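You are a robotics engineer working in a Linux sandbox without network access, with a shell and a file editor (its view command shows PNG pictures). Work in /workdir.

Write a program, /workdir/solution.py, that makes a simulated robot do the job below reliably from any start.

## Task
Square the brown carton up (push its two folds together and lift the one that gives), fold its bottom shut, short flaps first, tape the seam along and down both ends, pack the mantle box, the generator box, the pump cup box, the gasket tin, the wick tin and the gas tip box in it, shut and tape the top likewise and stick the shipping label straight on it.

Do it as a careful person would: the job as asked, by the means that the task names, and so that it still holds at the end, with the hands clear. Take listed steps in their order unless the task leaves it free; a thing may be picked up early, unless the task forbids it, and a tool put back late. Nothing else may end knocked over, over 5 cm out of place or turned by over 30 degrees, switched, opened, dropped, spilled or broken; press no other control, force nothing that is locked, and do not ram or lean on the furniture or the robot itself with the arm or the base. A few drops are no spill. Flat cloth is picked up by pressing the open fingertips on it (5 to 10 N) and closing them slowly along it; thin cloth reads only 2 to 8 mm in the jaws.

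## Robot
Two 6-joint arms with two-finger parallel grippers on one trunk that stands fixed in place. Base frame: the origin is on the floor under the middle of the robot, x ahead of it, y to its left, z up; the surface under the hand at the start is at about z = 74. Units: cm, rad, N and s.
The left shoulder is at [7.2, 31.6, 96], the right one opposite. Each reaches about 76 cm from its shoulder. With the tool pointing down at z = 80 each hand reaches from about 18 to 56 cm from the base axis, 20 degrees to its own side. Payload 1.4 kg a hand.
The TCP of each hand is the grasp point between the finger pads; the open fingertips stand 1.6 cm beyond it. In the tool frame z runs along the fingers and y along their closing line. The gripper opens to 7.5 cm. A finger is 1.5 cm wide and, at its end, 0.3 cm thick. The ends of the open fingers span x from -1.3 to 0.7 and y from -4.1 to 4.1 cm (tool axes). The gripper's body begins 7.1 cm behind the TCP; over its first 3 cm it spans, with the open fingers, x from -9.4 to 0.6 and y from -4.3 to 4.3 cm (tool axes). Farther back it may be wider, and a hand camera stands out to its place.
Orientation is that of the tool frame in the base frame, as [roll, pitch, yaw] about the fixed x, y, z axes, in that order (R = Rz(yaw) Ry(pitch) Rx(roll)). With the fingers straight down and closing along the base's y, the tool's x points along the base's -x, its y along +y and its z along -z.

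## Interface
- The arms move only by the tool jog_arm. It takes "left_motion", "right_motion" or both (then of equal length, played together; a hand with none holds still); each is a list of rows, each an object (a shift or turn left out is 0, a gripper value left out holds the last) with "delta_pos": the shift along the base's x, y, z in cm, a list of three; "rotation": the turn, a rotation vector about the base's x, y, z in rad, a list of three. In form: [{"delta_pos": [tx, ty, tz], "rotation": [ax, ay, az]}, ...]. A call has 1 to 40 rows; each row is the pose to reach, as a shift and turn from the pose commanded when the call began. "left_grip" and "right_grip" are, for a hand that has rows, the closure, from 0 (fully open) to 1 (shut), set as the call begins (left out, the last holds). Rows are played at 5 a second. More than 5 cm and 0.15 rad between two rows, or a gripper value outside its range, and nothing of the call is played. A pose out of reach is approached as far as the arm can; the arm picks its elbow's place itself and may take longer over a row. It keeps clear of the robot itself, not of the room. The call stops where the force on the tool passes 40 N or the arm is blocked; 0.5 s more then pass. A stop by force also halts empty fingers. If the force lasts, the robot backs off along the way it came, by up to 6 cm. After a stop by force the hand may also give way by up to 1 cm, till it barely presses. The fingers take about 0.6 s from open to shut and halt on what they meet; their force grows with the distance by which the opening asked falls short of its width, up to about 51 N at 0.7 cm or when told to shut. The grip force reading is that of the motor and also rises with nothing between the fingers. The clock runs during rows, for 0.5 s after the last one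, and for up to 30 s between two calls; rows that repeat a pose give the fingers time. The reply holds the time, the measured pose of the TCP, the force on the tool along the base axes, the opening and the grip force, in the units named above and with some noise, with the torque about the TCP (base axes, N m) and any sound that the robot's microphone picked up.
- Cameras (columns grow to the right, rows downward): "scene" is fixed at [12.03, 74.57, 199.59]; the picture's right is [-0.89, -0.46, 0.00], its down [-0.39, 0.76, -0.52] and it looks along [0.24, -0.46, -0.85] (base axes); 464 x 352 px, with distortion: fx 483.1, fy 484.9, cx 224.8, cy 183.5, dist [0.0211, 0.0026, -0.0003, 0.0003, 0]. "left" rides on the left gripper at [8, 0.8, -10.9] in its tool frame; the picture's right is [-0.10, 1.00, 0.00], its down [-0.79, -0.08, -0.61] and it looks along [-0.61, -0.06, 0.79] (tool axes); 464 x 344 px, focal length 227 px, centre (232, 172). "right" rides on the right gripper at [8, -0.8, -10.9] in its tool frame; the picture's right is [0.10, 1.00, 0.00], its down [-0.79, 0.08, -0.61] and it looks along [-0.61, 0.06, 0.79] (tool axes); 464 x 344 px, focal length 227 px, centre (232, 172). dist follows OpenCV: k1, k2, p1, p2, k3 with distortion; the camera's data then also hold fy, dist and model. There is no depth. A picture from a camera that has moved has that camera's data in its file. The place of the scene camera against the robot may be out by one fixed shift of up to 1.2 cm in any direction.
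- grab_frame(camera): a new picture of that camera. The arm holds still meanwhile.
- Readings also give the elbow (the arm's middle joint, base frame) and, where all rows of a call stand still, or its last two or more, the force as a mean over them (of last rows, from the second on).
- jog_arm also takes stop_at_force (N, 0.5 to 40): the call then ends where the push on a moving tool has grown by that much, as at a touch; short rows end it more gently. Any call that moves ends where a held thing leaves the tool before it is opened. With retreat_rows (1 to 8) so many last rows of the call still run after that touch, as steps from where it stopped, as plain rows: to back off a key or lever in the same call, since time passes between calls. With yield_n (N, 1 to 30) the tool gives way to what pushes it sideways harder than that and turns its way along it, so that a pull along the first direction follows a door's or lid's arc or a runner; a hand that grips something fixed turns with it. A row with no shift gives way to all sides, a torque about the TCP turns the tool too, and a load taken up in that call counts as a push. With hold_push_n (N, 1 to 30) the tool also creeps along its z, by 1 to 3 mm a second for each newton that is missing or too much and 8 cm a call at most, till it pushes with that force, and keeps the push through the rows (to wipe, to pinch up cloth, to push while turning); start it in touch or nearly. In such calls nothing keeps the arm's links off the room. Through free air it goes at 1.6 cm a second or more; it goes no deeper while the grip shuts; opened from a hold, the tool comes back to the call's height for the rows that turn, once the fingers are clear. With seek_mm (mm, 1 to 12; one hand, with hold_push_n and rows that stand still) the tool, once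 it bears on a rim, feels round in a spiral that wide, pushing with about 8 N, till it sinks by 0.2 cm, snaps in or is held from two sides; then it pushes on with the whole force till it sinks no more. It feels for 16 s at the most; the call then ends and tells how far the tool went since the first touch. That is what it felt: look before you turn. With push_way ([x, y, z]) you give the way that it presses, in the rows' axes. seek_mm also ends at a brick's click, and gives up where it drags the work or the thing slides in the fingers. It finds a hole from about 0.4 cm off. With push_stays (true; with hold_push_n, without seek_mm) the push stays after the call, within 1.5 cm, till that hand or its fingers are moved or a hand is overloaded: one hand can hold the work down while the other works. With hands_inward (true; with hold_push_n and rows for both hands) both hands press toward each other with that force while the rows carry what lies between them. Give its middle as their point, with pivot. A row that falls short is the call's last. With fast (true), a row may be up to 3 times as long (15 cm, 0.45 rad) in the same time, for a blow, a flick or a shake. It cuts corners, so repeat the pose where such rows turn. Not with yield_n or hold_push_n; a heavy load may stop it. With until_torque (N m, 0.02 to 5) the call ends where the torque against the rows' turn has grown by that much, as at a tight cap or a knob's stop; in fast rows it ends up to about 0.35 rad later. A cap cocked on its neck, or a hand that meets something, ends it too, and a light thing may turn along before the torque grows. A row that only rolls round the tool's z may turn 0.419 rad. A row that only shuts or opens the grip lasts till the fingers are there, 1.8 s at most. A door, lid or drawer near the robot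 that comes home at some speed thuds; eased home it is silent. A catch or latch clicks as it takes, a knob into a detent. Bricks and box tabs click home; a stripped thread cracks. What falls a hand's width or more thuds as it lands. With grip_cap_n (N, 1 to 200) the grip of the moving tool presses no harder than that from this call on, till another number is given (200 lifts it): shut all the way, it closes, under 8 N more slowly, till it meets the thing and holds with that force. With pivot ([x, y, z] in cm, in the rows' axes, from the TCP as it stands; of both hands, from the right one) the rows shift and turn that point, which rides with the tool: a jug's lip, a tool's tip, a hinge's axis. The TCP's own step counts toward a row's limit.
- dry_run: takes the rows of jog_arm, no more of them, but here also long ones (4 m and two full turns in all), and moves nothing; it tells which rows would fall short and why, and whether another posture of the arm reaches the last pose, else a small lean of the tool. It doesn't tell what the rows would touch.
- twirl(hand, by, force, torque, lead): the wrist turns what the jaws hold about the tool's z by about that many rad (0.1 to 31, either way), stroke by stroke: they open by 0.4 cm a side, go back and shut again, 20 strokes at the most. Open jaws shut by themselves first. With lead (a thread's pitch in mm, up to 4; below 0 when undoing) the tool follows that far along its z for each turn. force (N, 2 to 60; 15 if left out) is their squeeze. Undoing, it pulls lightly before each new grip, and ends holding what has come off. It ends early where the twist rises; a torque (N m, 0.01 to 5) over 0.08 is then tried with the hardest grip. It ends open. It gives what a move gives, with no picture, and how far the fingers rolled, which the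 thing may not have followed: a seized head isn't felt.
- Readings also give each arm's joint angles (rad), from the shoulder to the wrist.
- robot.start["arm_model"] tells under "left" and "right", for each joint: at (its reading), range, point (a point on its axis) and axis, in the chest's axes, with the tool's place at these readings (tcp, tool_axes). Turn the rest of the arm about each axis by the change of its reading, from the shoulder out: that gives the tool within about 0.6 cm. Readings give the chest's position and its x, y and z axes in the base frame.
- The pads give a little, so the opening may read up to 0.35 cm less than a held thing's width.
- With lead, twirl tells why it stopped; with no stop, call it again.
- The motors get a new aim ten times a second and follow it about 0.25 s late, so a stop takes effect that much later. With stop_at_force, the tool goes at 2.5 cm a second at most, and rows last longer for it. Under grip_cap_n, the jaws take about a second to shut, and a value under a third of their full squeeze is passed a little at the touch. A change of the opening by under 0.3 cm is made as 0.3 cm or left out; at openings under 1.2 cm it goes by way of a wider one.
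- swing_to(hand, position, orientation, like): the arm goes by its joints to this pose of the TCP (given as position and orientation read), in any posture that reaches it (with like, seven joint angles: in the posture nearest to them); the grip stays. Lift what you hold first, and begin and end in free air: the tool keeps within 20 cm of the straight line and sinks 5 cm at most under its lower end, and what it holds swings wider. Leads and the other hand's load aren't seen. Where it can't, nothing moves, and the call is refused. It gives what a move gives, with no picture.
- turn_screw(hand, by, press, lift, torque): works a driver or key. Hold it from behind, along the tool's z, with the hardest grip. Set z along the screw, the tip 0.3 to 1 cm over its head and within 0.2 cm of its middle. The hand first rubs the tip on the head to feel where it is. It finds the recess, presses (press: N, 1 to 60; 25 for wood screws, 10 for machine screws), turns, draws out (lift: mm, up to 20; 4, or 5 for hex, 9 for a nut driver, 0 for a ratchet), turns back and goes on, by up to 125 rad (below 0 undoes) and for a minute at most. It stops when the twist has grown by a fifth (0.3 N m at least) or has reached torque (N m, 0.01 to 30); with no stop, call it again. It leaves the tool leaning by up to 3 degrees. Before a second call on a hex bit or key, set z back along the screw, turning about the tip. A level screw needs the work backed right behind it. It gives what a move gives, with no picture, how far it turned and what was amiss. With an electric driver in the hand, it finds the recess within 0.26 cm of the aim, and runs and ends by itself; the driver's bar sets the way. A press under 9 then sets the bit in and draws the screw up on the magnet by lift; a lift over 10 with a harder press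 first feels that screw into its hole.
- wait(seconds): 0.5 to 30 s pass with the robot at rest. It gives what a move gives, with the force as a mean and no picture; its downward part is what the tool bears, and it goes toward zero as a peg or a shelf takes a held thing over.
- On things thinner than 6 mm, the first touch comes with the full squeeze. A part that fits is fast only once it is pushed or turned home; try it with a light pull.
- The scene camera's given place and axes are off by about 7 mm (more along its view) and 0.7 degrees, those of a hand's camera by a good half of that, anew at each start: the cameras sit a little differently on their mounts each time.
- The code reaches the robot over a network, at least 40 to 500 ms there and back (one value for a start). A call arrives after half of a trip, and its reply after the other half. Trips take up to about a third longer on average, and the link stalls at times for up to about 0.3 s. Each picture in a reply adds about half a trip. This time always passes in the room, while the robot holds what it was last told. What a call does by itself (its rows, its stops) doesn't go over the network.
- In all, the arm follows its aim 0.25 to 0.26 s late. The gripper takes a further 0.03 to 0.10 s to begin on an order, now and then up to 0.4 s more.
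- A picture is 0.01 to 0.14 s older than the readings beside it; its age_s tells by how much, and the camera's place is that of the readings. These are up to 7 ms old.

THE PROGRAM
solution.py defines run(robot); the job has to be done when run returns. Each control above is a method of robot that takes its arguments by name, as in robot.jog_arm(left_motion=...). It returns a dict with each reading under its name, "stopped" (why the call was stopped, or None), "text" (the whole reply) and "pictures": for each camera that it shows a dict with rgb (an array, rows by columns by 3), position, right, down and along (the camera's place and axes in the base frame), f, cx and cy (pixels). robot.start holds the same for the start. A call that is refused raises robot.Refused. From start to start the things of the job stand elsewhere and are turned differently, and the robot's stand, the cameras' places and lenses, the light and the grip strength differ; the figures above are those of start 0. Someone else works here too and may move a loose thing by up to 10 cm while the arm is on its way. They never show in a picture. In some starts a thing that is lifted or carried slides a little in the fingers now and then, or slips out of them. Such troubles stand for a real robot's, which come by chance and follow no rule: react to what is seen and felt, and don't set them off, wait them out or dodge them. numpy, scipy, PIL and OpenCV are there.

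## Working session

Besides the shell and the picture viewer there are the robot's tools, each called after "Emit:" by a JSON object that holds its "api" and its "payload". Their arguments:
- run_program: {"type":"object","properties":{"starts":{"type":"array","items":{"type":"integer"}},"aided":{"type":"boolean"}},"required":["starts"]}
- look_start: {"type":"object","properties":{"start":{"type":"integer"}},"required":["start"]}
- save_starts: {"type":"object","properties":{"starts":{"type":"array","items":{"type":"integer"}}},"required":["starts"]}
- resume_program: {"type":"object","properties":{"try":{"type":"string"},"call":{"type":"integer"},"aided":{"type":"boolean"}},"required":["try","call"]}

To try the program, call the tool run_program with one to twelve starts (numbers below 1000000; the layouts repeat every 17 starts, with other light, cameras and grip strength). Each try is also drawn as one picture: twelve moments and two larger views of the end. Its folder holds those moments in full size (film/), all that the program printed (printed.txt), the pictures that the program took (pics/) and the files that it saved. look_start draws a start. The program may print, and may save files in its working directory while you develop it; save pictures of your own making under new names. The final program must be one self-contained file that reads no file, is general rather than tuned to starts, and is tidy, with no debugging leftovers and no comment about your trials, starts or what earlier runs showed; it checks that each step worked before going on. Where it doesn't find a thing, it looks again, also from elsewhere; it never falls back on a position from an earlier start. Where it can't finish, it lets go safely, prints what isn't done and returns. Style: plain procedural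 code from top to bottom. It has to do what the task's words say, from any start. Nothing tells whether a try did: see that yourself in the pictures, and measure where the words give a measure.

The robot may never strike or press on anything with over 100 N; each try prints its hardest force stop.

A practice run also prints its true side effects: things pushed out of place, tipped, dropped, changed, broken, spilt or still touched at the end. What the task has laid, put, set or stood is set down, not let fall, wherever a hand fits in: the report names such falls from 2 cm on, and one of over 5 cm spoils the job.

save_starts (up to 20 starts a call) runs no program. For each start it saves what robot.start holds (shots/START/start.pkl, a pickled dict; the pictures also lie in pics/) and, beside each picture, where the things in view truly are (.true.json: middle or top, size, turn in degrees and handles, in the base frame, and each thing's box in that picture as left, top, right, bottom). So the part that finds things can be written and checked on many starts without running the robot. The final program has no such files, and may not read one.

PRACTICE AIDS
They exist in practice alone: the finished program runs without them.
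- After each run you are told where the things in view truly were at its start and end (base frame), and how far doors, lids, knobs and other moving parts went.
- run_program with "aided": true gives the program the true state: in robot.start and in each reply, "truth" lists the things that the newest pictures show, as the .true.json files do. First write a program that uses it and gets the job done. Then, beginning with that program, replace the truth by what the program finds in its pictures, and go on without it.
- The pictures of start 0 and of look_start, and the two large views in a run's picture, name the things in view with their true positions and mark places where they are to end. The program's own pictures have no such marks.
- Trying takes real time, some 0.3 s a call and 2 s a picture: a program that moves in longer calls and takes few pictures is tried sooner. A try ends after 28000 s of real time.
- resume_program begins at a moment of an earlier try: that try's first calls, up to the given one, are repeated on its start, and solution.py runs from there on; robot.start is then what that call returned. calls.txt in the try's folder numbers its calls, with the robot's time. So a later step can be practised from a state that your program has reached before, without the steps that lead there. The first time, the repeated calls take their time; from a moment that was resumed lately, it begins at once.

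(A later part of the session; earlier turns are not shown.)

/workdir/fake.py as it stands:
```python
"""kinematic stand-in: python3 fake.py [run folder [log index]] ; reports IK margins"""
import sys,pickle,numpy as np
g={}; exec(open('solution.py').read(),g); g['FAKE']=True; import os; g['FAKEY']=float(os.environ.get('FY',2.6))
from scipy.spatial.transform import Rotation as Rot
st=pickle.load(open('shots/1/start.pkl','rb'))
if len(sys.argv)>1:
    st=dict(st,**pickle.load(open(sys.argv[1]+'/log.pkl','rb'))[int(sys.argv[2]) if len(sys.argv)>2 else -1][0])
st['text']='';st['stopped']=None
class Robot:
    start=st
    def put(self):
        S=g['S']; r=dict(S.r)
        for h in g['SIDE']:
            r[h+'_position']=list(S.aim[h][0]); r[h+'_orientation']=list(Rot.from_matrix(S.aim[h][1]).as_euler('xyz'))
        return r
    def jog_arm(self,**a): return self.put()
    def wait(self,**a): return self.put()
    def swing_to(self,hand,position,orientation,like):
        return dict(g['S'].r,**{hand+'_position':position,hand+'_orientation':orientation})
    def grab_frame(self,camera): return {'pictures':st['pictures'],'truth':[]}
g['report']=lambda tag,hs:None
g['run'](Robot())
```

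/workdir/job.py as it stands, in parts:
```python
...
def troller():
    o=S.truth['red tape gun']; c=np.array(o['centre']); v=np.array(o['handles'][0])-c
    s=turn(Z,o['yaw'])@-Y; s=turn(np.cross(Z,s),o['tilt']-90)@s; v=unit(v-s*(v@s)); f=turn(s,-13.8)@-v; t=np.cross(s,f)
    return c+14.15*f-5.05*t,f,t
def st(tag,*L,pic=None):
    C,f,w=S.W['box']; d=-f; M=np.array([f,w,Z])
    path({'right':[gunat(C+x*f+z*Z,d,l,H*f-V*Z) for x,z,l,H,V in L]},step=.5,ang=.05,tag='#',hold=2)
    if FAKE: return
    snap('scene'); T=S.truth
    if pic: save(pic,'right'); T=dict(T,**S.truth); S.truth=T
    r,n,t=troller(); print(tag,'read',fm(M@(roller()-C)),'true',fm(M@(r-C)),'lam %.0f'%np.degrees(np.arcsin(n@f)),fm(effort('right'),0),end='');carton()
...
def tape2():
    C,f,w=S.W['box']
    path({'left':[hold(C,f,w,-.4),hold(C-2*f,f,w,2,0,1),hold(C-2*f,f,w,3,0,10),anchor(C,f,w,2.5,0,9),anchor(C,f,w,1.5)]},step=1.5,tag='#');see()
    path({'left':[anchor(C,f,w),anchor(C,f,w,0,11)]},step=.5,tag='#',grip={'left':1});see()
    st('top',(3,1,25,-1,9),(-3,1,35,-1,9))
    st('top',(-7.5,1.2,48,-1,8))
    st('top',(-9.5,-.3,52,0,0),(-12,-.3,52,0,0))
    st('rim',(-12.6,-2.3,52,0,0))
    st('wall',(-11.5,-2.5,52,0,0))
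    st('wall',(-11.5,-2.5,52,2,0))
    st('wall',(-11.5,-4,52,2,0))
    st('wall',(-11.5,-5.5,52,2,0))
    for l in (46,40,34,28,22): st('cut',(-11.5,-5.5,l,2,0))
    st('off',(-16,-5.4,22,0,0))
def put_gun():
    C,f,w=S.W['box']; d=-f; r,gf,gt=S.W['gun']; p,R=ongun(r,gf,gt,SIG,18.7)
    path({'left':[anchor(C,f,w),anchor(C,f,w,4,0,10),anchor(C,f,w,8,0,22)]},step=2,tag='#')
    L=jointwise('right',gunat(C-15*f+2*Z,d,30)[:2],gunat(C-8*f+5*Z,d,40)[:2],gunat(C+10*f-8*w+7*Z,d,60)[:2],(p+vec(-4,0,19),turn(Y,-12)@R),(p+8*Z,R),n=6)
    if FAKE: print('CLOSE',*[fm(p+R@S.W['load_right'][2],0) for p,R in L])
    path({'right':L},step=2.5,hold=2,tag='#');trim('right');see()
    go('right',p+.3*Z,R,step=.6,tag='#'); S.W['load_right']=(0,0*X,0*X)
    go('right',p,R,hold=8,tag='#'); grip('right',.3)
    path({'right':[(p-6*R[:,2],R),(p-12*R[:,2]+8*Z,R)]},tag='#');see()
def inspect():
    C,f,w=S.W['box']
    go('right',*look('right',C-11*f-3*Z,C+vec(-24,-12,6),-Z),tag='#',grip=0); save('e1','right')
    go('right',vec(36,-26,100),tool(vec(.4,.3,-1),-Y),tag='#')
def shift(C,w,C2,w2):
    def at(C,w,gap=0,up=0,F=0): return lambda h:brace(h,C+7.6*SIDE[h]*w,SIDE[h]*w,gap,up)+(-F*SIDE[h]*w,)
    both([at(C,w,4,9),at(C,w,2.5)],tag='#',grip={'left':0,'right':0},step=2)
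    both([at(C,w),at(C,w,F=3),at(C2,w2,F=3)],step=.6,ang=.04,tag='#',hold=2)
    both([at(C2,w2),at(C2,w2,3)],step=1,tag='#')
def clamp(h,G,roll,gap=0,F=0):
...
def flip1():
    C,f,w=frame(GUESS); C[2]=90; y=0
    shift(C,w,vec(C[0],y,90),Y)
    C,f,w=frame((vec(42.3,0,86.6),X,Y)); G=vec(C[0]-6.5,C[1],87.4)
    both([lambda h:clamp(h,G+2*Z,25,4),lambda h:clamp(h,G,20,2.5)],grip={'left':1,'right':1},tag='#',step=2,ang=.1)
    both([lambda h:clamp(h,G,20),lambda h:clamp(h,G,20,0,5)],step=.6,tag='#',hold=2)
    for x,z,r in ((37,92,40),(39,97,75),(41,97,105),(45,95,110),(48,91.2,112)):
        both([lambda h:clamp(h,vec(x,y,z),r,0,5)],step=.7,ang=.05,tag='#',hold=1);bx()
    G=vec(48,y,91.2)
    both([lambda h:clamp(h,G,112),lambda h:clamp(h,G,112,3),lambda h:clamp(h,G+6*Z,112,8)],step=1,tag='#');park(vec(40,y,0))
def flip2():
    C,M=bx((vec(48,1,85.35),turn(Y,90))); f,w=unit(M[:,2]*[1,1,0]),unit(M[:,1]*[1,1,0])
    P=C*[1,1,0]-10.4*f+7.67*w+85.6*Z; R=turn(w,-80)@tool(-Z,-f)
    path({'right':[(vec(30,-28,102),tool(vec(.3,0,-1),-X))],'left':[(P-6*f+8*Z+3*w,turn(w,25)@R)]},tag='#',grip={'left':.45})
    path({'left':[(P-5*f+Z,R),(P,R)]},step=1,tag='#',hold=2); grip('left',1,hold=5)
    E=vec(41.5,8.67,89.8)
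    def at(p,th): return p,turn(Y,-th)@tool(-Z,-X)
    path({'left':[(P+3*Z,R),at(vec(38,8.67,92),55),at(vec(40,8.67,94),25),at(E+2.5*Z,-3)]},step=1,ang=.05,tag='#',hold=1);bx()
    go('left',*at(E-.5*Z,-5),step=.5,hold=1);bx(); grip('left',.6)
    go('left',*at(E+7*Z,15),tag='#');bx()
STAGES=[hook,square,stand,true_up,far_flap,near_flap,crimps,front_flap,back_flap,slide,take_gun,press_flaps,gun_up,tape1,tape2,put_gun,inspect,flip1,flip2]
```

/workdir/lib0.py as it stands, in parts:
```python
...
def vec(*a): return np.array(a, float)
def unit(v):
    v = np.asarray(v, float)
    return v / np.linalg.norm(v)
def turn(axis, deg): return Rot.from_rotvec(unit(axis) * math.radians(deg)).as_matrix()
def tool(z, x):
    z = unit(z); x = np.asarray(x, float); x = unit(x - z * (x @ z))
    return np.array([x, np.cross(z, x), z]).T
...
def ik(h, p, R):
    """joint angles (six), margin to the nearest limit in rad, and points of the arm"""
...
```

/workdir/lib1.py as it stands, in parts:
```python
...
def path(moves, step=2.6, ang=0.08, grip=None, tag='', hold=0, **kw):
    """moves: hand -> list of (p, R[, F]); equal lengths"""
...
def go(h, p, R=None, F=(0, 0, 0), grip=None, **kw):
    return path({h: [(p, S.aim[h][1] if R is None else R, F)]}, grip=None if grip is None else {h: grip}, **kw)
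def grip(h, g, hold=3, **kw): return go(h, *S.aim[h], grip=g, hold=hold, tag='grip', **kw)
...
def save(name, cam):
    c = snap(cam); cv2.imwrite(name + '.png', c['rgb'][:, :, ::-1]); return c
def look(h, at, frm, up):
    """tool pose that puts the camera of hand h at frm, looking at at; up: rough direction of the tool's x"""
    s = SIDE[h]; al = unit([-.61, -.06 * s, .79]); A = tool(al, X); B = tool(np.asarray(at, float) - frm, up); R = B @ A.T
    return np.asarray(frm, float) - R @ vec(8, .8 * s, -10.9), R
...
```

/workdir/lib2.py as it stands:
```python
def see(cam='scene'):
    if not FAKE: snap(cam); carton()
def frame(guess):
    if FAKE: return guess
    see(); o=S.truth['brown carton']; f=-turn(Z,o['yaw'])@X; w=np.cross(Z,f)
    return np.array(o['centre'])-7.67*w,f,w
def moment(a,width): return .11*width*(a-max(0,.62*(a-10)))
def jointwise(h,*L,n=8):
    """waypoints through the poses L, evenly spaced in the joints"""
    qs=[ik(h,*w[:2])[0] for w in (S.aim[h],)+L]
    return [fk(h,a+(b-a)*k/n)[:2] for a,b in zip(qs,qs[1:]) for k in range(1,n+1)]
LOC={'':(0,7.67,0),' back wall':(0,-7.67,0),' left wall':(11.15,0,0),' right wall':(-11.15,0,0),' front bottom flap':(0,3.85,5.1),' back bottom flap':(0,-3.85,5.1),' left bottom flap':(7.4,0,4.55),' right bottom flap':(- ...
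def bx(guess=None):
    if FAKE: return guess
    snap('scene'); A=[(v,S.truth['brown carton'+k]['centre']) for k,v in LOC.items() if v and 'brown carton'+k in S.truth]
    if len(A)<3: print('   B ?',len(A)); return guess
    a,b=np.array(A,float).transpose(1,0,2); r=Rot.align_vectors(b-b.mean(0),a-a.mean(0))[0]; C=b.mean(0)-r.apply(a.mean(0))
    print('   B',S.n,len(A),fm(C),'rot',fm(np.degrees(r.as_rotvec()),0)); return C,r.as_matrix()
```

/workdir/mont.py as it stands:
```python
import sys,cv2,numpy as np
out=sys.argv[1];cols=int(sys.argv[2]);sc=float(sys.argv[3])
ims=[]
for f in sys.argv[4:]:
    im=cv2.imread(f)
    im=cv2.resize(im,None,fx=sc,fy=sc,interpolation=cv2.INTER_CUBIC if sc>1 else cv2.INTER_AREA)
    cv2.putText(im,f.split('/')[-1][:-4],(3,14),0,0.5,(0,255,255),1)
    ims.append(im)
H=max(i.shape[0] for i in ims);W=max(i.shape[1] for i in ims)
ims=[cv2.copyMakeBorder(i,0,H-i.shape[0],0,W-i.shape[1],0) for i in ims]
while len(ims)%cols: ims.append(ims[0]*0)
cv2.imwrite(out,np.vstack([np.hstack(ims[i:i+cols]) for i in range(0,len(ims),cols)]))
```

Emit:
{"api": "resume_program", "payload": {"try": "runs/083_start1", "call": 158, "aided": true}}

```text
start 1: the program ran to its end; ended at 410 s after 46 calls; force stops 0; side effects: none; picture: runs/096_start1/film.png
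truly, at the start (base frame, cm): brown carton middle [51.4, 10.1, 74.2], turned -88.0 degrees; mantle box middle [43.4, 39.2, 76.7], turned 67.0 degrees; brown carton inside top [46.9, 9.9, 81.8], turned -88.0 degrees; generator box middle [63.7, 32.1, 76.4], turned 68.0 degrees; pump cup box middle [47.1, 49.1, 76.6], turned 72.0 degrees; gasket tin middle [53.0, 35.1, 76.4], turned 67.0 degrees; wick tin middle [56.9, 45.4, 76.8], turned 72.0 degrees; gas tip box middle [67.6, 42.4, 76.5], turned 72.0 degrees; shipping label middle [54.4, -39.9, 82.7], turned -89.0 degrees; brown carton back bottom flap middle [43.0, -5.2, 75.1], turned to 0.0 degrees (shut 90.0, open 0.0); brown carton front bottom flap middle [42.5, 9.8, 74.2], turned to 0.0 degrees (shut 90.0, open 0.0); brown carton left bottom flap middle [42.8, 13.3, 74.8], turned to 0.0 degrees (shut 90.0, open 0.0); brown carton back wall middle [51.9, -4.9, 75.1], turned to 178.0 degrees (shut 90.0, open 0.0); brown carton left wall middle [51.3, 13.6, 74.8], turned to 2.0 degrees (shut 90.0, open 0.0); brown carton back top flap middle [60.7, -4.7, 75.1], turned to 0.0 degrees (shut 90.0, open 0.0); red tape gun middle [53.5, -24.4, 78.1], turned 1.0 degrees
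truly, at the end (base frame, cm): brown carton middle [43.0, 0.3, 86.6], turned 178.0 degrees; mantle box middle [43.4, 39.2, 76.7], turned 67.0 degrees; brown carton inside top [42.7, -7.3, 91.1], turned 178.0 degrees; generator box middle [63.7, 32.1, 76.4], turned 68.0 degrees; pump cup box middle [47.1, 49.1, 76.6], turned 72.0 degrees; gasket tin middle [53.0, 35.1, 76.4], turned 67.0 degrees; wick tin middle [56.9, 45.4, 76.8], turned 72.0 degrees; gas tip box middle [67.6, 42.4, 76.5], turned 72.0 degrees; shipping label middle [54.4, -39.9, 82.7], turned -89.0 degrees; brown carton back bottom flap middle [42.4, -11.2, 91.7], turned to 90.3 degrees (shut 90.0, open 0.0); brown carton back wall middle [42.2, -15.0, 86.6], turned to 90.5 degrees (shut 90.0, open 0.0); brown carton right bottom flap middle [35.3, -7.1, 91.2], turned to 92.3 degrees (shut 90.0, open 0.0); brown carton front bottom flap middle [42.8, -3.5, 91.7], turned to 90.5 degrees (shut 90.0, open 0.0); brown carton right wall middle [31.4, -6.9, 86.6], turned to 89.5 degrees (shut 90.0, open 0.0); brown carton left bottom flap middle [50.0, -7.7, 91.0], turned to 94.3 degrees (shut 90.0, open 0.0); brown carton back top flap middle [42.2, -15.1, 77.8], turned to -0.7 degrees (shut 90.0, open 0.0)
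truly, parts that move: brown carton back bottom flap turns from 90 (shut) to 0 (open) degrees: 0 at the start, 0 to 90.5 on the way, 90.3 at the end; brown carton front bottom flap turns from 90 (shut) to 0 (open) degrees: 0 at the start, 0 to 90.6 on the way, 90.5 at the end; brown carton left bottom flap turns from 90 (shut) to 0 (open) degrees: 0 at the start, 0 to 94.5 on the way, 94.3 at the end; brown carton back wall turns from 90 (shut) to 0 (open) degrees: 178 at the start, 90.5 to 178 on the way, 90.5 at the end; brown carton left wall turns from 90 (shut) to 0 (open) degrees: 2 at the start, 2 to 2 on the way, 2 at the end; brown carton back top flap turns from 90 (shut) to 0 (open) degrees: 0 at the start, -0.8 to 0 on the way, -0.7 at the end; brown carton right bottom flap turns from 90 (shut) to 0 (open) degrees: 93.5 at the start, 92.3 to 93.6 on the way, 92.3 at the end; brown carton right wall turns from 90 (shut) to 0 (open) degrees: 89.5 at the start, 89.5 to 89.5 on the way, 89.5 at the end
 T 166 fbf=90 lbf=94 rbf=94 bbf=90 | carton [42.2 -0.9 86.6] y-179 t90 | gun [27.1 -8.9 106.3] y2 t91
top read [-11.7 0.4 1.0] true [-12.6 0.3 -0.3] lam 50 [1 1 -2]   T 168 fbf=90 lbf=94 rbf=93 bbf=90 | carton [42.2 -0.9 86.6] y-179 t90 | gun [22.1 -9.2 105.0] y5 t91
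rim read [-12.6 0.4 -1.5] true [-13.8 0.3 -2.9] lam 49 [0 0 -0]   T 170 fbf=90 lbf=94 rbf=93 bbf=90 | carton [42.2 -0.9 86.6] y-179 t90 | gun [21.2 -9.3 102.6] y6 t91
wall read [-12.4 0.3 -3.2] true [-13.6 0.3 -4.5] lam 46 [2 1 -1]   T 172 fbf=90 lbf=94 rbf=93 bbf=90 | carton [42.2 -0.9 86.6] y-179 t90 | gun [22.1 -9.1 101.4] y5 t91
wall read [-12.1 0.2 -3.0] true [-13.6 0.2 -4.5] lam 45 [5 2 -2]   T 174 fbf=90 lbf=94 rbf=93 bbf=90 | carton [42.2 -0.9 86.6] y-179 t90 | gun [22.2 -9.2 101.4] y5 t91
wall read [-12.1 0.2 -4.0] true [-13.5 0.2 -5.4] lam 46 [6 4 -3]   T 176 fbf=90 lbf=94 rbf=93 bbf=90 | carton [42.2 -0.9 86.6] y-179 t90 | gun [22.1 -9.2 100.4] y5 t91
wall read [-12.3 0.6 -5.7] true [-13.8 0.6 -7.1] lam 44 [1 -2 1]   T 178 fbf=90 lbf=94 rbf=93 bbf=90 | carton [42.2 -0.9 86.6] y-179 t90 | gun [22.2 -10.0 98.8] y13 t92
cut read [-12.0 0.3 -5.9] true [-13.6 0.2 -7.3] lam 40 [2 -1 1]   T 180 fbf=90 lbf=94 rbf=93 bbf=90 | carton [42.2 -0.9 86.6] y-179 t90 | gun [23.5 -9.1 99.2] y5 t91
181 # r p[20.7 -9.1 102.9] e[-0.3 0.1 -0.1] a[1 1 0] F[-6 2 -6] w2.18  heard: snap
cut read [-12.1 0.4 -5.8] true [-13.7 0.4 -6.9] lam 34 [1 -2 2]   T 182 fbf=90 lbf=94 rbf=93 bbf=90 | carton [42.2 -0.9 86.6] y-179 t90 | gun [24.8 -8.9 100.0] y6 t91
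cut read [-12.2 1.0 -5.2] true [-14.0 1.0 -6.2] lam 28 [2 -2 0]   T 184 fbf=90 lbf=94 rbf=93 bbf=90 | carton [42.3 -0.9 86.6] y-178 t90 | gun [26.0 -8.5 101.0] y9 t92
cut read [-12.3 1.3 -4.7] true [-14.1 1.3 -5.5] lam 23 [3 -1 -1]   T 186 fbf=90 lbf=94 rbf=93 bbf=90 | carton [42.3 -0.9 86.6] y-178 t90 | gun [27.4 -8.3 101.9] y10 t93
cut read [-12.5 1.7 -4.3] true [-14.3 1.6 -4.9] lam 17 [3 -1 -1]   T 188 fbf=90 lbf=94 rbf=93 bbf=90 | carton [42.3 -0.9 86.6] y-178 t90 | gun [28.7 -7.9 102.5] y14 t94
off read [-15.9 0.4 -4.9] true [-17.4 0.1 -5.6] lam 18 [0 0 -1]   T 190 fbf=90 lbf=94 rbf=93 bbf=90 | carton [42.3 -0.9 86.6] y-178 t90 | gun [25.3 -8.8 101.8] y6 t91
-- put_gun 190
   T 196 bbf=90 lbf=94 fbf=90 | carton [42.3 -0.8 86.6] y-178 t90 | gun [53.8 -25.0 86.2] y0 t1
199 grip r p[49.0 -26.8 78.0] e[-0.0 -0.0 -0.1] a[-0 0 0] F[0 1 0] w5.28  
   T 201 bbf=90 rbf=92 lbf=94 fbf=90 | carton [42.3 -0.8 86.6] y-178 t90 | gun [53.7 -25.0 78.1] y0 t0
-- inspect 201
```

```bash
cd /workdir && head -8 runs/096_start1/printed.txt | cut -c1-150; ls runs/016_start1/pics runs/035_start1/pics | grep png | tr '\n' ' '; python3 mont.py v/m.png 3 1 runs/096_start1/e1.png $(ls runs/004_start0/pics/*right.png | sed -n '2,12p')
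```

```text
-- tape2 158
   T 160 fbf=90 lbf=94 bbf=90 rbf=94 | carton [42.2 -0.7 86.6] y-179 t90 | gun [51.8 -8.6 108.0] y2 t90
   T 162 fbf=90 lbf=94 rbf=94 bbf=90 | carton [42.2 -0.8 86.6] y-179 t90 | gun [51.8 -8.6 108.0] y1 t90
163 # r p[30.6 -8.7 110.4] e[-0.3 -0.1 0.1] a[0 1 -0] F[2 -2 6] w2.18  heard: rip, rip, rip, rip, rip, rip
top read [-3.5 0.0 1.0] true [-4.5 0.0 0.4] lam 32 [-0 0 -9]   T 164 fbf=90 lbf=94 rbf=94 bbf=90 | carton [42.2 -0.9 86.6] y-179 t90 | gun [34.7 -8.8 
165 # r p[22.6 -8.8 108.1] e[-0.2 -0.1 -0.1] a[0 1 -0] F[2 0 4] w2.18  heard: rip, rip
top read [-8.1 0.0 0.8] true [-9.0 0.1 0.2] lam 44 [-1 -0 -8]   T 166 fbf=90 lbf=94 rbf=94 bbf=90 | carton [42.2 -0.9 86.6] y-179 t90 | gun [27.1 -8.9
top read [-11.7 0.4 1.0] true [-12.6 0.3 -0.3] lam 50 [1 1 -2]   T 168 fbf=90 lbf=94 rbf=93 bbf=90 | carton [42.2 -0.9 86.6] y-179 t90 | gun [22.1 -9.
000_left.png 000_right.png 000_scene.png 000_left.png 000_right.png 000_scene.png 
```

View /workdir/v/m.png

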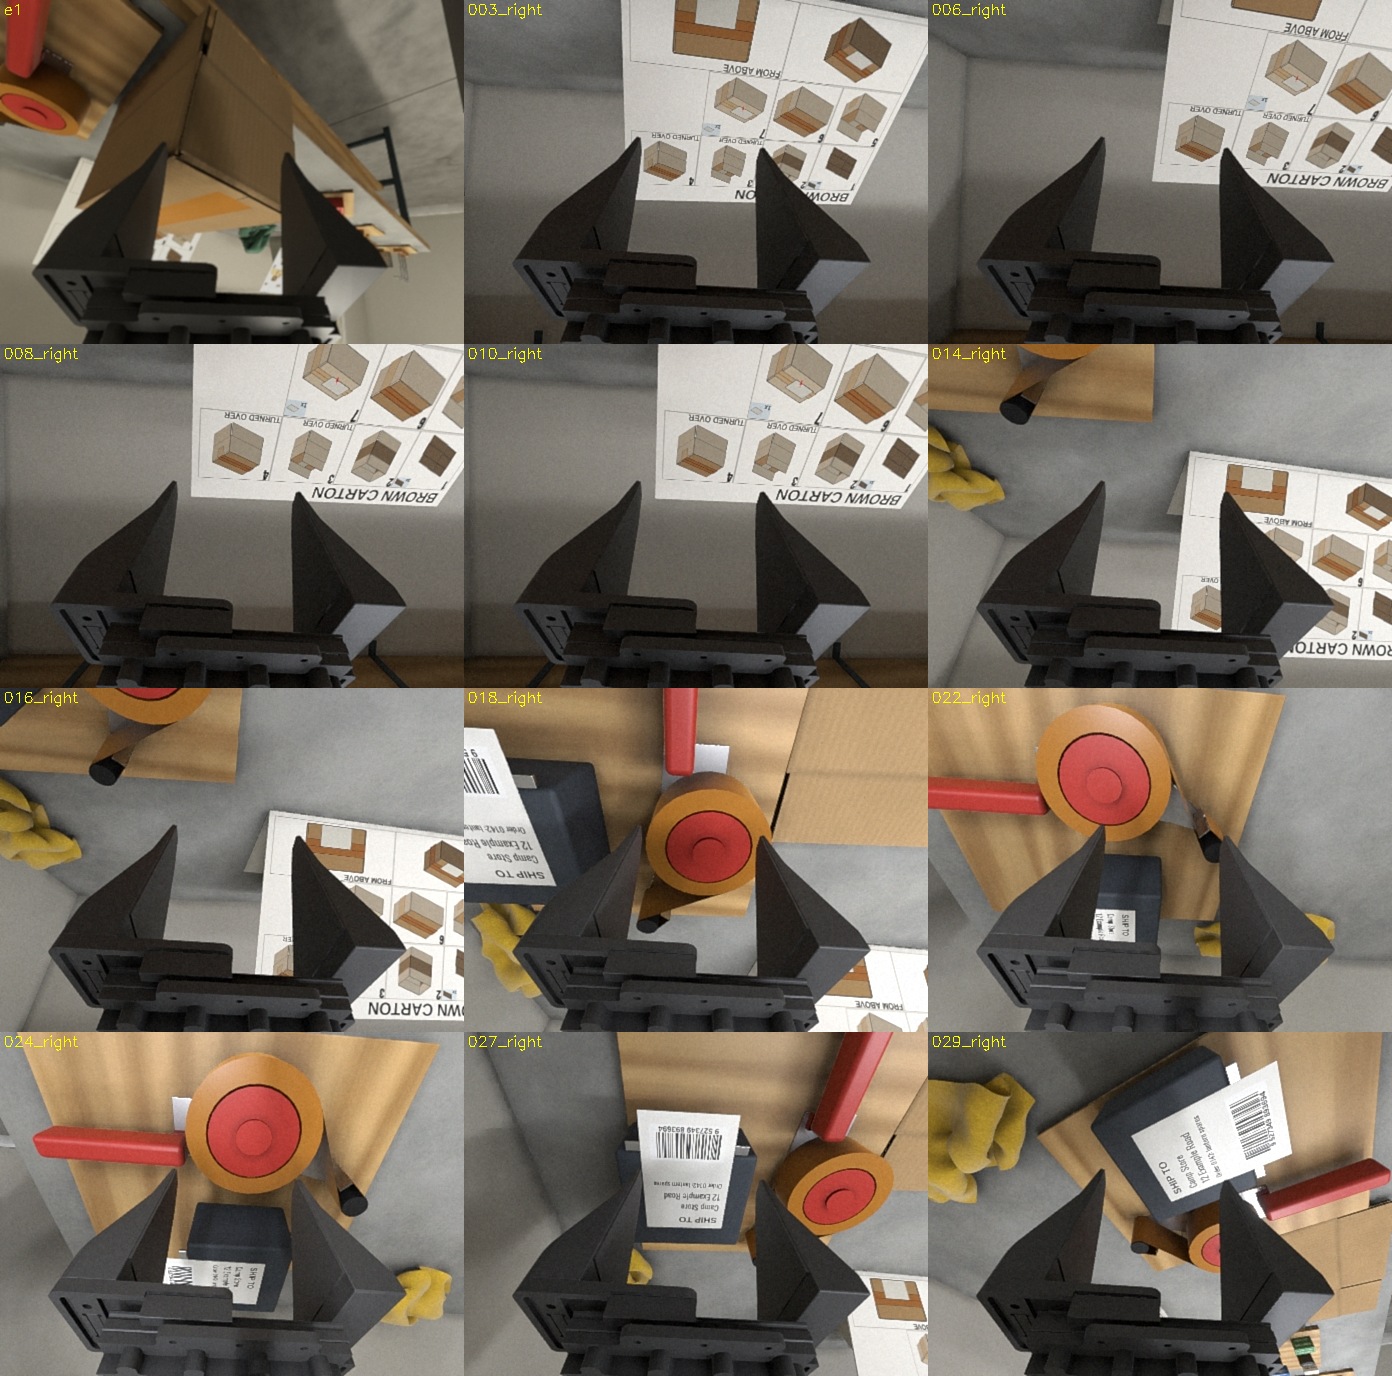

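```bash
cd /workdir && python3 - <<'E'
import cv2,glob,numpy as np
T=[]
for r,idx in (('083',(10,11,12,13,14,15)),('096',(3,4,5,6,8,11))):
    F=sorted(glob.glob('runs/%s_start1/pics/*scene.png'%r)); 
    for i in idx:
        im=cv2.imread(F[i])[80:170,280:400]; im=cv2.resize(im,None,fx=3.6,fy=3.6,interpolation=cv2.INTER_CUBIC); cv2.putText(im,r+F[i][-14:-10],(3,14),0,.5,(0,255,255)); T.append(im)
cv2.imwrite('v/m.png',np.vstack([np.hstack(T[i:i+3]) for i in range(0,12,3)]))
E
grep -n "" runs/083_start1/calls.txt | sed -n '150,185p' | cut -c1-100
```

```text
150:150 306.8 s grab_frame
151:151 309.0 s jog_arm
152:152 309.3 s grab_frame
153:153 311.5 s jog_arm
154:154 311.8 s grab_frame
155:155 314.2 s jog_arm
156:156 314.4 s grab_frame
157:157 318.3 s jog_arm
158:158 318.5 s grab_frame
159:159 326.4 s jog_arm
160:160 326.7 s grab_frame
161:161 329.5 s jog_arm
162:162 329.7 s grab_frame
163:163 338.0 s jog_arm
164:164 338.2 s grab_frame
165:165 342.9 s jog_arm
166:166 343.1 s grab_frame
167:167 343.5 s grab_frame
168:168 345.8 s jog_arm
169:169 346.0 s grab_frame
170:170 348.8 s jog_arm
171:171 349.0 s grab_frame
172:172 353.1 s jog_arm
173:173 353.3 s grab_frame
174:174 355.2 s jog_arm
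175:175 355.4 s grab_frame
176:176 355.8 s grab_frame
177:177 358.7 s jog_arm
178:178 358.9 s grab_frame
179:179 361.4 s jog_arm
180:180 361.6 s grab_frame
181:181 364.1 s jog_arm
182:182 364.3 s grab_frame
183:183 364.6 s grab_frame
```

View /workdir/v/m.png

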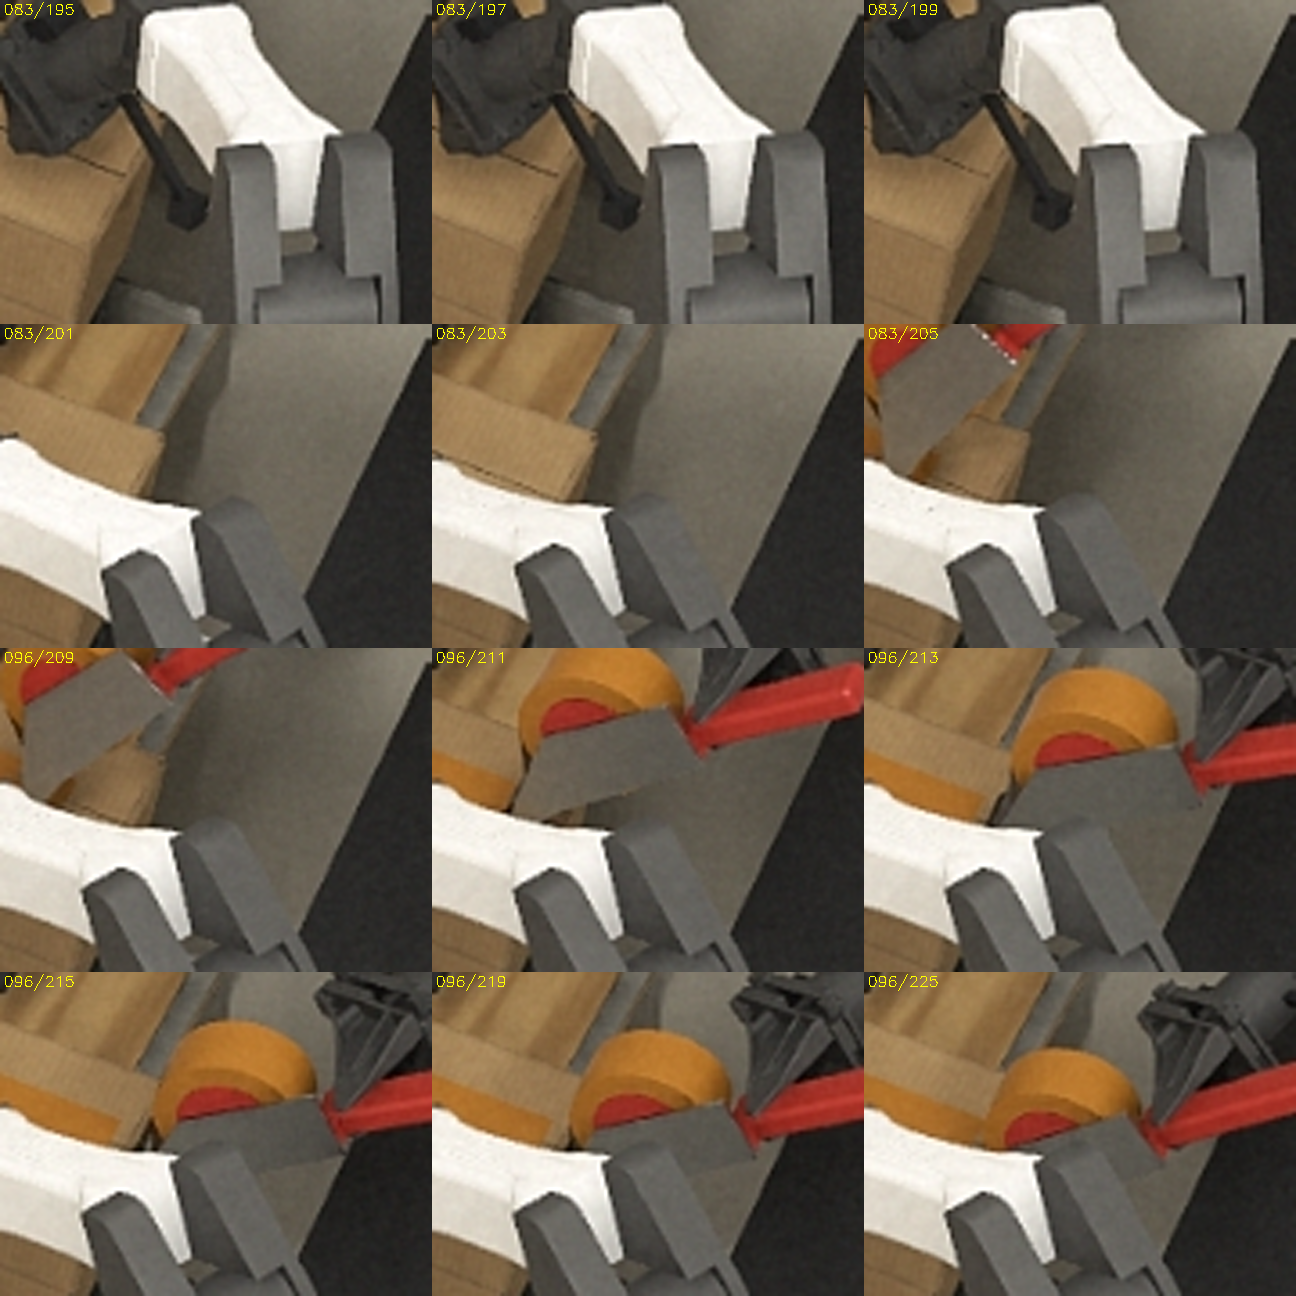

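```bash
cd /workdir && python3 - <<'E'
s=open('job.py').read()
a=s.index("    st('top',(-7.5,1.2,48,-1,8))"); b=s.index("def put_gun")
s=s[:a]+'''    st('top',(-10,1.2,48,0,7))
    st('top',(-10.2,1.2,50,0,0),(-12.3,.5,52,0,0),(-12.8,-1.9,52,0,0))
    st('wall',(-12,-2.2,52,0,0),(-12,-2.2,52,4,0))
    st('wall',(-12,-2.2,52,7,0))
    st('wall',(-12,-3.5,52,7,0))
    st('wall',(-12,-5,52,7,0))
    for l in (44,36,28): st('cut',(-12,-5,l,6,0))
    st('off',(-12,-5,28,0,0),(-16,-5.4,22,0,0))
'''+s[b:]
s=s.replace('''    go('right',vec(36,-26,100),tool(vec(.4,.3,-1),-Y),tag='#')
''','''    go('right',vec(36,-26,100),tool(vec(.4,.3,-1),-Y),tag='#')
    p,R=vec(50,8,100),tool(vec(.5,-.6,-.8),vec(1,.8,0))
    for k in (1,2):
        go('left',*LOOK,tag='#',grip=0)
    save('e2','left')
''').replace("def inspect","LOOK=max((look('left',vec(53,-8,88),vec(x,y,z),vec(*u)) for x in (58,61) for y in (6,10,14) for z in (92,96,100) for u in ((1,0,0),(0,0,1),(1,0,1),(0,1,0),(-1,0,0),(1,0,-1))),key=lambda l:ik('left',*l)[1]-(l[0][2]<95))\ndef inspect")
open('job.py','w').write(s)
E
python3 mk.py runs/083_start1 tape1 inspect | cut -c1-100
```

```text
-- tape2 158
-- put_gun 171
CLOSE [27 -9 88] [27 -9 89] [27 -9 91] [27 -9 92] [27 -9 93] [27 -9 94] [29 -9 95] [30 -9 95] [31 -9
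-- inspect 178
resume call 158
```

Emit:
{"api": "resume_program", "payload": {"try": "runs/083_start1", "call": 158, "aided": true}}

```text
start 1: the program ran to its end; ended at 414 s after 43 calls; force stops 0; side effects: or carton is still touched; picture: runs/097_start1/film.png
truly, at the start (base frame, cm): brown carton middle [51.4, 10.1, 74.2], turned -88.0 degrees; mantle box middle [43.4, 39.2, 76.7], turned 67.0 degrees; brown carton inside top [46.9, 9.9, 81.8], turned -88.0 degrees; generator box middle [63.7, 32.1, 76.4], turned 68.0 degrees; pump cup box middle [47.1, 49.1, 76.6], turned 72.0 degrees; gasket tin middle [53.0, 35.1, 76.4], turned 67.0 degrees; wick tin middle [56.9, 45.4, 76.8], turned 72.0 degrees; gas tip box middle [67.6, 42.4, 76.5], turned 72.0 degrees; shipping label middle [54.4, -39.9, 82.7], turned -89.0 degrees; brown carton back bottom flap middle [43.0, -5.2, 75.1], turned to 0.0 degrees (shut 90.0, open 0.0); brown carton front bottom flap middle [42.5, 9.8, 74.2], turned to 0.0 degrees (shut 90.0, open 0.0); brown carton left bottom flap middle [42.8, 13.3, 74.8], turned to 0.0 degrees (shut 90.0, open 0.0); brown carton back wall middle [51.9, -4.9, 75.1], turned to 178.0 degrees (shut 90.0, open 0.0); brown carton left wall middle [51.3, 13.6, 74.8], turned to 2.0 degrees (shut 90.0, open 0.0); brown carton back top flap middle [60.7, -4.7, 75.1], turned to 0.0 degrees (shut 90.0, open 0.0); red tape gun middle [53.5, -24.4, 78.1], turned 1.0 degrees
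truly, at the end (base frame, cm): brown carton middle [43.1, -0.8, 86.6], turned -176.0 degrees; mantle box middle [43.4, 39.2, 76.7], turned 67.0 degrees; brown carton inside top [43.7, -8.5, 91.1], turned -176.0 degrees; generator box middle [63.7, 32.1, 76.4], turned 68.0 degrees; pump cup box middle [47.1, 49.1, 76.6], turned 72.0 degrees; gasket tin middle [53.0, 35.1, 76.4], turned 67.0 degrees; wick tin middle [56.9, 45.4, 76.8], turned 72.0 degrees; gas tip box middle [67.6, 42.4, 76.5], turned 72.0 degrees; shipping label middle [54.4, -39.9, 82.7], turned -89.0 degrees; brown carton left wall middle [54.8, -7.7, 86.6], turned to 89.5 degrees (shut 90.0, open 0.0); brown carton left bottom flap middle [51.0, -7.9, 91.0], turned to 94.4 degrees (shut 90.0, open 0.0); brown carton front bottom flap middle [43.4, -4.6, 91.7], turned to 90.5 degrees (shut 90.0, open 0.0); brown carton left top flap middle [54.8, -7.7, 78.2], turned to -1.0 degrees (shut 90.0, open 0.0); brown carton back bottom flap middle [43.8, -12.3, 91.7], turned to 90.3 degrees (shut 90.0, open 0.0); brown carton front top flap middle [43.1, -0.8, 77.8], turned to 0.5 degrees (shut 90.0, open 0.0); brown carton back wall middle [44.1, -16.1, 86.6], turned to 90.5 degrees (shut 90.0, open 0.0)
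truly, parts that move: brown carton back bottom flap turns from 90 (shut) to 0 (open) degrees: 0 at the start, 0 to 90.5 on the way, 90.3 at the end; brown carton front bottom flap turns from 90 (shut) to 0 (open) degrees: 0 at the start, 0 to 90.6 on the way, 90.5 at the end; brown carton left bottom flap turns from 90 (shut) to 0 (open) degrees: 0 at the start, 0 to 94.5 on the way, 94.4 at the end; brown carton back wall turns from 90 (shut) to 0 (open) degrees: 178 at the start, 90.5 to 178 on the way, 90.5 at the end; brown carton left wall turns from 90 (shut) to 0 (open) degrees: 2 at the start, 2 to 89.5 on the way, 89.5 at the end; brown carton back top flap turns from 90 (shut) to 0 (open) degrees: 0 at the start, 0 to 1.3 on the way, 1.3 at the end; brown carton right bottom flap turns from 90 (shut) to 0 (open) degrees: 93.5 at the start, 92.5 to 93.6 on the way, 92.5 at the end; brown carton right wall turns from 90 (shut) to 0 (open) degrees: 89.5 at the start, 89.5 to 89.5 on the way, 89.5 at the end
read [-3.4 0.0 1.0] true [-4.6 0.1 0.4] lam 31 [-1 -0 -8]   T 164 fbf=90 lbf=94 rbf=94 bbf=90 | carton [42.2 -0.9 86.6] y-179 t90 | gun [34.7 -8.7 107.5] y2 t91
165 # r p[20.3 -9.3 108.0] e[0.0 -0.2 -0.2] a[0 0 -1] F[2 -2 3] w2.18  heard: rip, rip, rip
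top read [-10.1 -0.3 0.9] true [-11.0 -0.6 0.2] lam 45 [-1 -1 -6]   T 166 fbf=90 lbf=94 rbf=94 bbf=90 | carton [42.2 -0.9 86.6] y-179 t90 | gun [24.9 -9.4 106.2] y2 t90
top read [-12.9 0.2 -1.5] true [-13.9 0.1 -2.8] lam 48 [1 0 -1]   T 168 fbf=90 lbf=94 rbf=93 bbf=90 | carton [42.2 -0.9 86.6] y-179 t90 | gun [21.2 -9.4 102.7] y5 t91
wall read [-11.6 -0.2 -2.2] true [-13.1 0.1 -3.5] lam 48 [5 2 -2]   T 170 fbf=90 lbf=94 rbf=93 bbf=90 | carton [42.4 -1.0 86.6] y-177 t90 | gun [22.2 -9.2 102.1] y4 t91
171 # r p[18.0 -9.5 104.2] e[0.6 -0.0 0.2] a[0 -1 -2] F[-5 -1 -4] w2.18  heard: rip
wall read [-11.1 -0.4 -1.7] true [-12.6 -0.3 -3.3] lam 49 [8 3 -2]   T 172 fbf=90 lbf=94 rbf=93 bbf=90 | carton [42.6 -0.9 86.6] y-177 t90 | gun [22.5 -9.3 102.2] y3 t90
wall read [-10.8 -0.3 -1.8] true [-12.4 -0.1 -3.6] lam 50 [9 4 -3]   T 174 fbf=90 lbf=94 rbf=93 bbf=90 | carton [42.9 -0.9 86.6] y-176 t90 | gun [22.4 -9.4 101.8] y4 t91
175 # r p[18.3 -10.9 101.6] e[0.7 -0.0 0.5] a[0 -2 -1] F[-6 2 -3] w2.18  heard: rip
wall read [-10.7 -0.3 -4.1] true [-12.2 -0.2 -5.5] lam 49 [8 4 -3]   T 176 fbf=90 lbf=94 rbf=93 bbf=90 | carton [43.0 -0.8 86.6] y-176 t90 | gun [22.8 -10.2 99.9] y9 t91
cut read [-10.4 -0.4 -4.2] true [-12.2 -0.4 -5.8] lam 42 [3 -2 2]   T 178 fbf=90 lbf=94 rbf=93 bbf=90 | carton [43.0 -0.8 86.6] y-176 t90 | gun [24.5 -9.3 100.5] y3 t90
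179 # r p[22.2 -9.2 104.5] e[0.6 -0.0 0.3] a[-0 -3 -1] F[-8 1 -7] w2.18  heard: snap
cut read [-10.4 -0.2 -4.2] true [-12.3 -0.2 -5.4] lam 35 [2 -2 3]   T 180 fbf=90 lbf=94 rbf=93 bbf=90 | carton [43.1 -0.7 86.6] y-176 t90 | gun [26.2 -9.0 101.5] y3 t90
cut read [-10.6 0.1 -4.3] true [-12.8 0.2 -5.2] lam 26 [4 -1 1]   T 182 fbf=90 lbf=94 rbf=93 bbf=90 | carton [43.2 -0.7 86.6] y-176 t90 | gun [28.0 -8.8 102.1] y5 t91
off read [-15.9 0.2 -5.1] true [-17.6 -0.0 -5.8] lam 18 [-1 -1 1]   T 184 fbf=90 lbf=94 rbf=93 bbf=90 | carton [43.2 -0.7 86.6] y-176 t90 | gun [25.2 -8.9 101.6] y6 t91
-- put_gun 184
   T 190 bbf=90 lbf=94 fbf=90 | carton [42.9 -0.6 86.6] y-175 t90 | gun [53.9 -25.0 86.2] y0 t1
193 grip r p[48.9 -26.7 78.0] e[-0.1 -0.0 -0.1] a[-0 0 0] F[0 0 -0] w5.28  
   T 195 bbf=90 rbf=93 lbf=94 fbf=90 | carton [42.9 -0.6 86.6] y-175 t90 | gun [53.7 -25.0 78.1] y0 t0
-- inspect 195
```

```bash
cd /workdir && R=$(ls -d runs/* | tail -1); sed -n '4,12p' $R/printed.txt | cut -c1-130; python3 mont.py v/m.png 2 1.3 $R/e1.png $R/e2.png
```

```text
163 # r p[30.6 -8.6 110.4] e[-0.3 -0.0 0.1] a[0 0 -0] F[4 -2 7] w2.18  heard: rip, rip, rip, rip, rip, rip
top read [-3.4 0.0 1.0] true [-4.6 0.1 0.4] lam 31 [-1 -0 -8]   T 164 fbf=90 lbf=94 rbf=94 bbf=90 | carton [42.2 -0.9 86.6] y-179 
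165 # r p[20.3 -9.3 108.0] e[0.0 -0.2 -0.2] a[0 0 -1] F[2 -2 3] w2.18  heard: rip, rip, rip
top read [-10.1 -0.3 0.9] true [-11.0 -0.6 0.2] lam 45 [-1 -1 -6]   T 166 fbf=90 lbf=94 rbf=94 bbf=90 | carton [42.2 -0.9 86.6] y-
top read [-12.9 0.2 -1.5] true [-13.9 0.1 -2.8] lam 48 [1 0 -1]   T 168 fbf=90 lbf=94 rbf=93 bbf=90 | carton [42.2 -0.9 86.6] y-17
wall read [-11.6 -0.2 -2.2] true [-13.1 0.1 -3.5] lam 48 [5 2 -2]   T 170 fbf=90 lbf=94 rbf=93 bbf=90 | carton [42.4 -1.0 86.6] y-
171 # r p[18.0 -9.5 104.2] e[0.6 -0.0 0.2] a[0 -1 -2] F[-5 -1 -4] w2.18  heard: rip
wall read [-11.1 -0.4 -1.7] true [-12.6 -0.3 -3.3] lam 49 [8 3 -2]   T 172 fbf=90 lbf=94 rbf=93 bbf=90 | carton [42.6 -0.9 86.6] y
wall read [-10.8 -0.3 -1.8] true [-12.4 -0.1 -3.6] lam 50 [9 4 -3]   T 174 fbf=90 lbf=94 rbf=93 bbf=90 | carton [42.9 -0.9 86.6] y
```

View /workdir/v/m.png

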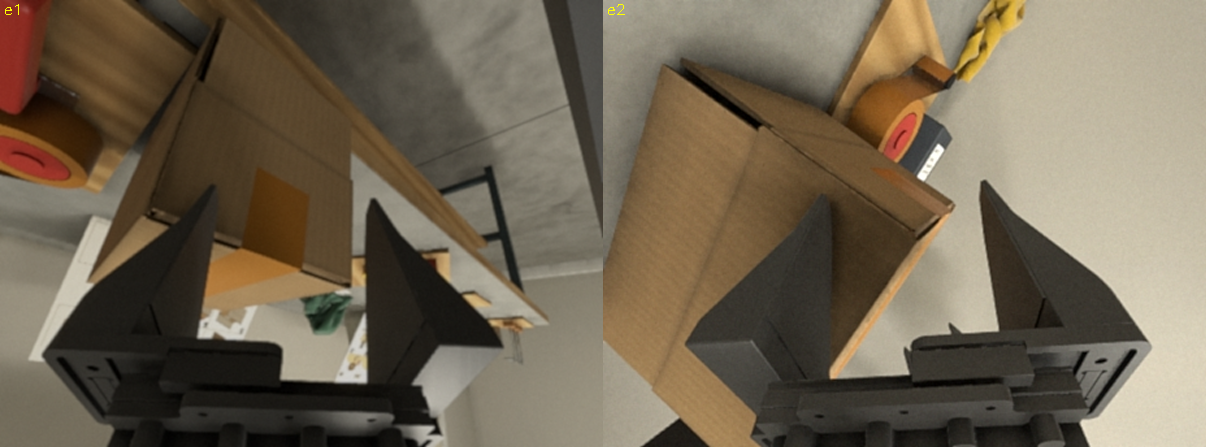

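```bash
cd /workdir && python3 - <<'E'
import cv2,numpy as np
a=cv2.imread('runs/097_start1/e2.png')[90:210,170:300]; b=cv2.imread('runs/097_start1/e1.png')[110:230,150:280]
cv2.imwrite('v/m.png',np.hstack([cv2.resize(x,None,fx=4.5,fy=4.5,interpolation=cv2.INTER_CUBIC) for x in (a,b)]))
E
```

```text
(no output)
```

View /workdir/v/m.png

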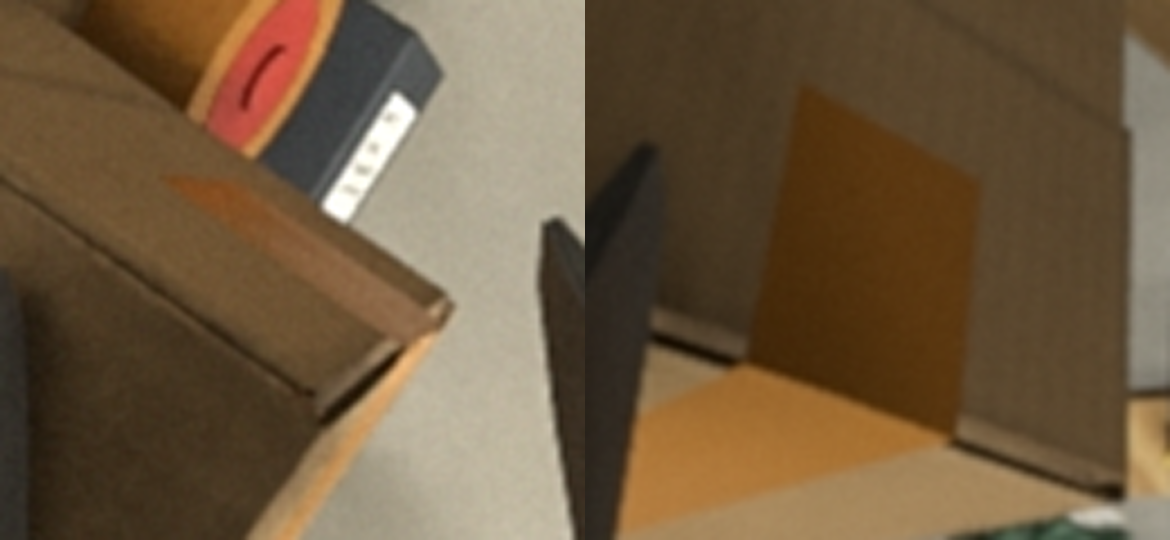

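```bash
cd /workdir
python3 - <<'E'
s=open('job.py').read()
s=s.replace("put_gun,inspect,flip1","put_gun,flip1")
s=s.replace("((37,92,40),(39,97,75),(41,97,105),(45,95,110),(48,91.2,112))","((37,92,40),(39,97,75),(42,97,105),(47,95,110),(51,91.2,112))").replace("G=vec(48,y,91.2)","G=vec(51,y,91.2)")
a=s.index("def flip2"); b=s.index("STAGES")
s=s[:a]+'''PACK=vec(42,4,74)
def flip2():
    C,M=bx((vec(49,1,85.35),turn(Y,90))); f,w=unit(M[:,2]*[1,1,0]),unit(M[:,1]*[1,1,0])
    P=C*[1,1,0]-10.4*f+7.67*w+85.6*Z; R=turn(w,-82)@tool(-Z,-f)
    path({'right':[(vec(30,-28,102),tool(vec(.3,0,-1),-X))],'left':[(P-5.5*f+9*Z+w,turn(w,18)@R)]},tag='#',grip={'left':.45})
    path({'left':[(P-4.8*f+.7*Z,R),(P,R)]},step=1,tag='#',hold=2); grip('left',1,hold=5)
    E=PACK+vec(0,7.67,15.8)
    def at(p,th): return p,turn(Y,-th)@tool(-Z,-X)
    path({'left':[(P+3*Z,R),at(vec(39,9.5,92),55),at(vec(40.5,10.5,94),25),at(E+2.5*Z,-3)]},step=1,ang=.05,tag='#',hold=1);bx()
    go('left',*at(E-.5*Z,-7),step=.5,hold=1);bx(); grip('left',.6)
    go('left',*at(E+7*Z,15),tag='#');bx()
'''+s[b:]
open('job.py','w').write(s)
E
python3 mk.py runs/097_start1 put_gun | cut -c1-140
```

```text
-- flip1 195
CLOSE 2.0 pair 44 call 201 row 12/14 [38.0 8.6 98.3] [38.1 -8.5 98.5]
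CLOSE 1.5 pair 44 call 202 row 10/12 [41.1 8.6 97.3] [41.2 -8.5 97.5]
CLOSE 1.1 pair 44 call 203 row 7/9 [46.0 8.4 95.3] [46.2 -8.3 95.4]
CLOSE 0.6 pair 44 call 204 row 7/9 [50.0 8.2 91.5] [50.2 -8.1 91.7]
CLOSE 1.5 pair 44 call 205 row 0/14 [50.3 8.7 91.4] [50.5 -8.6 91.6]
-- flip2 207
resume call 195
```

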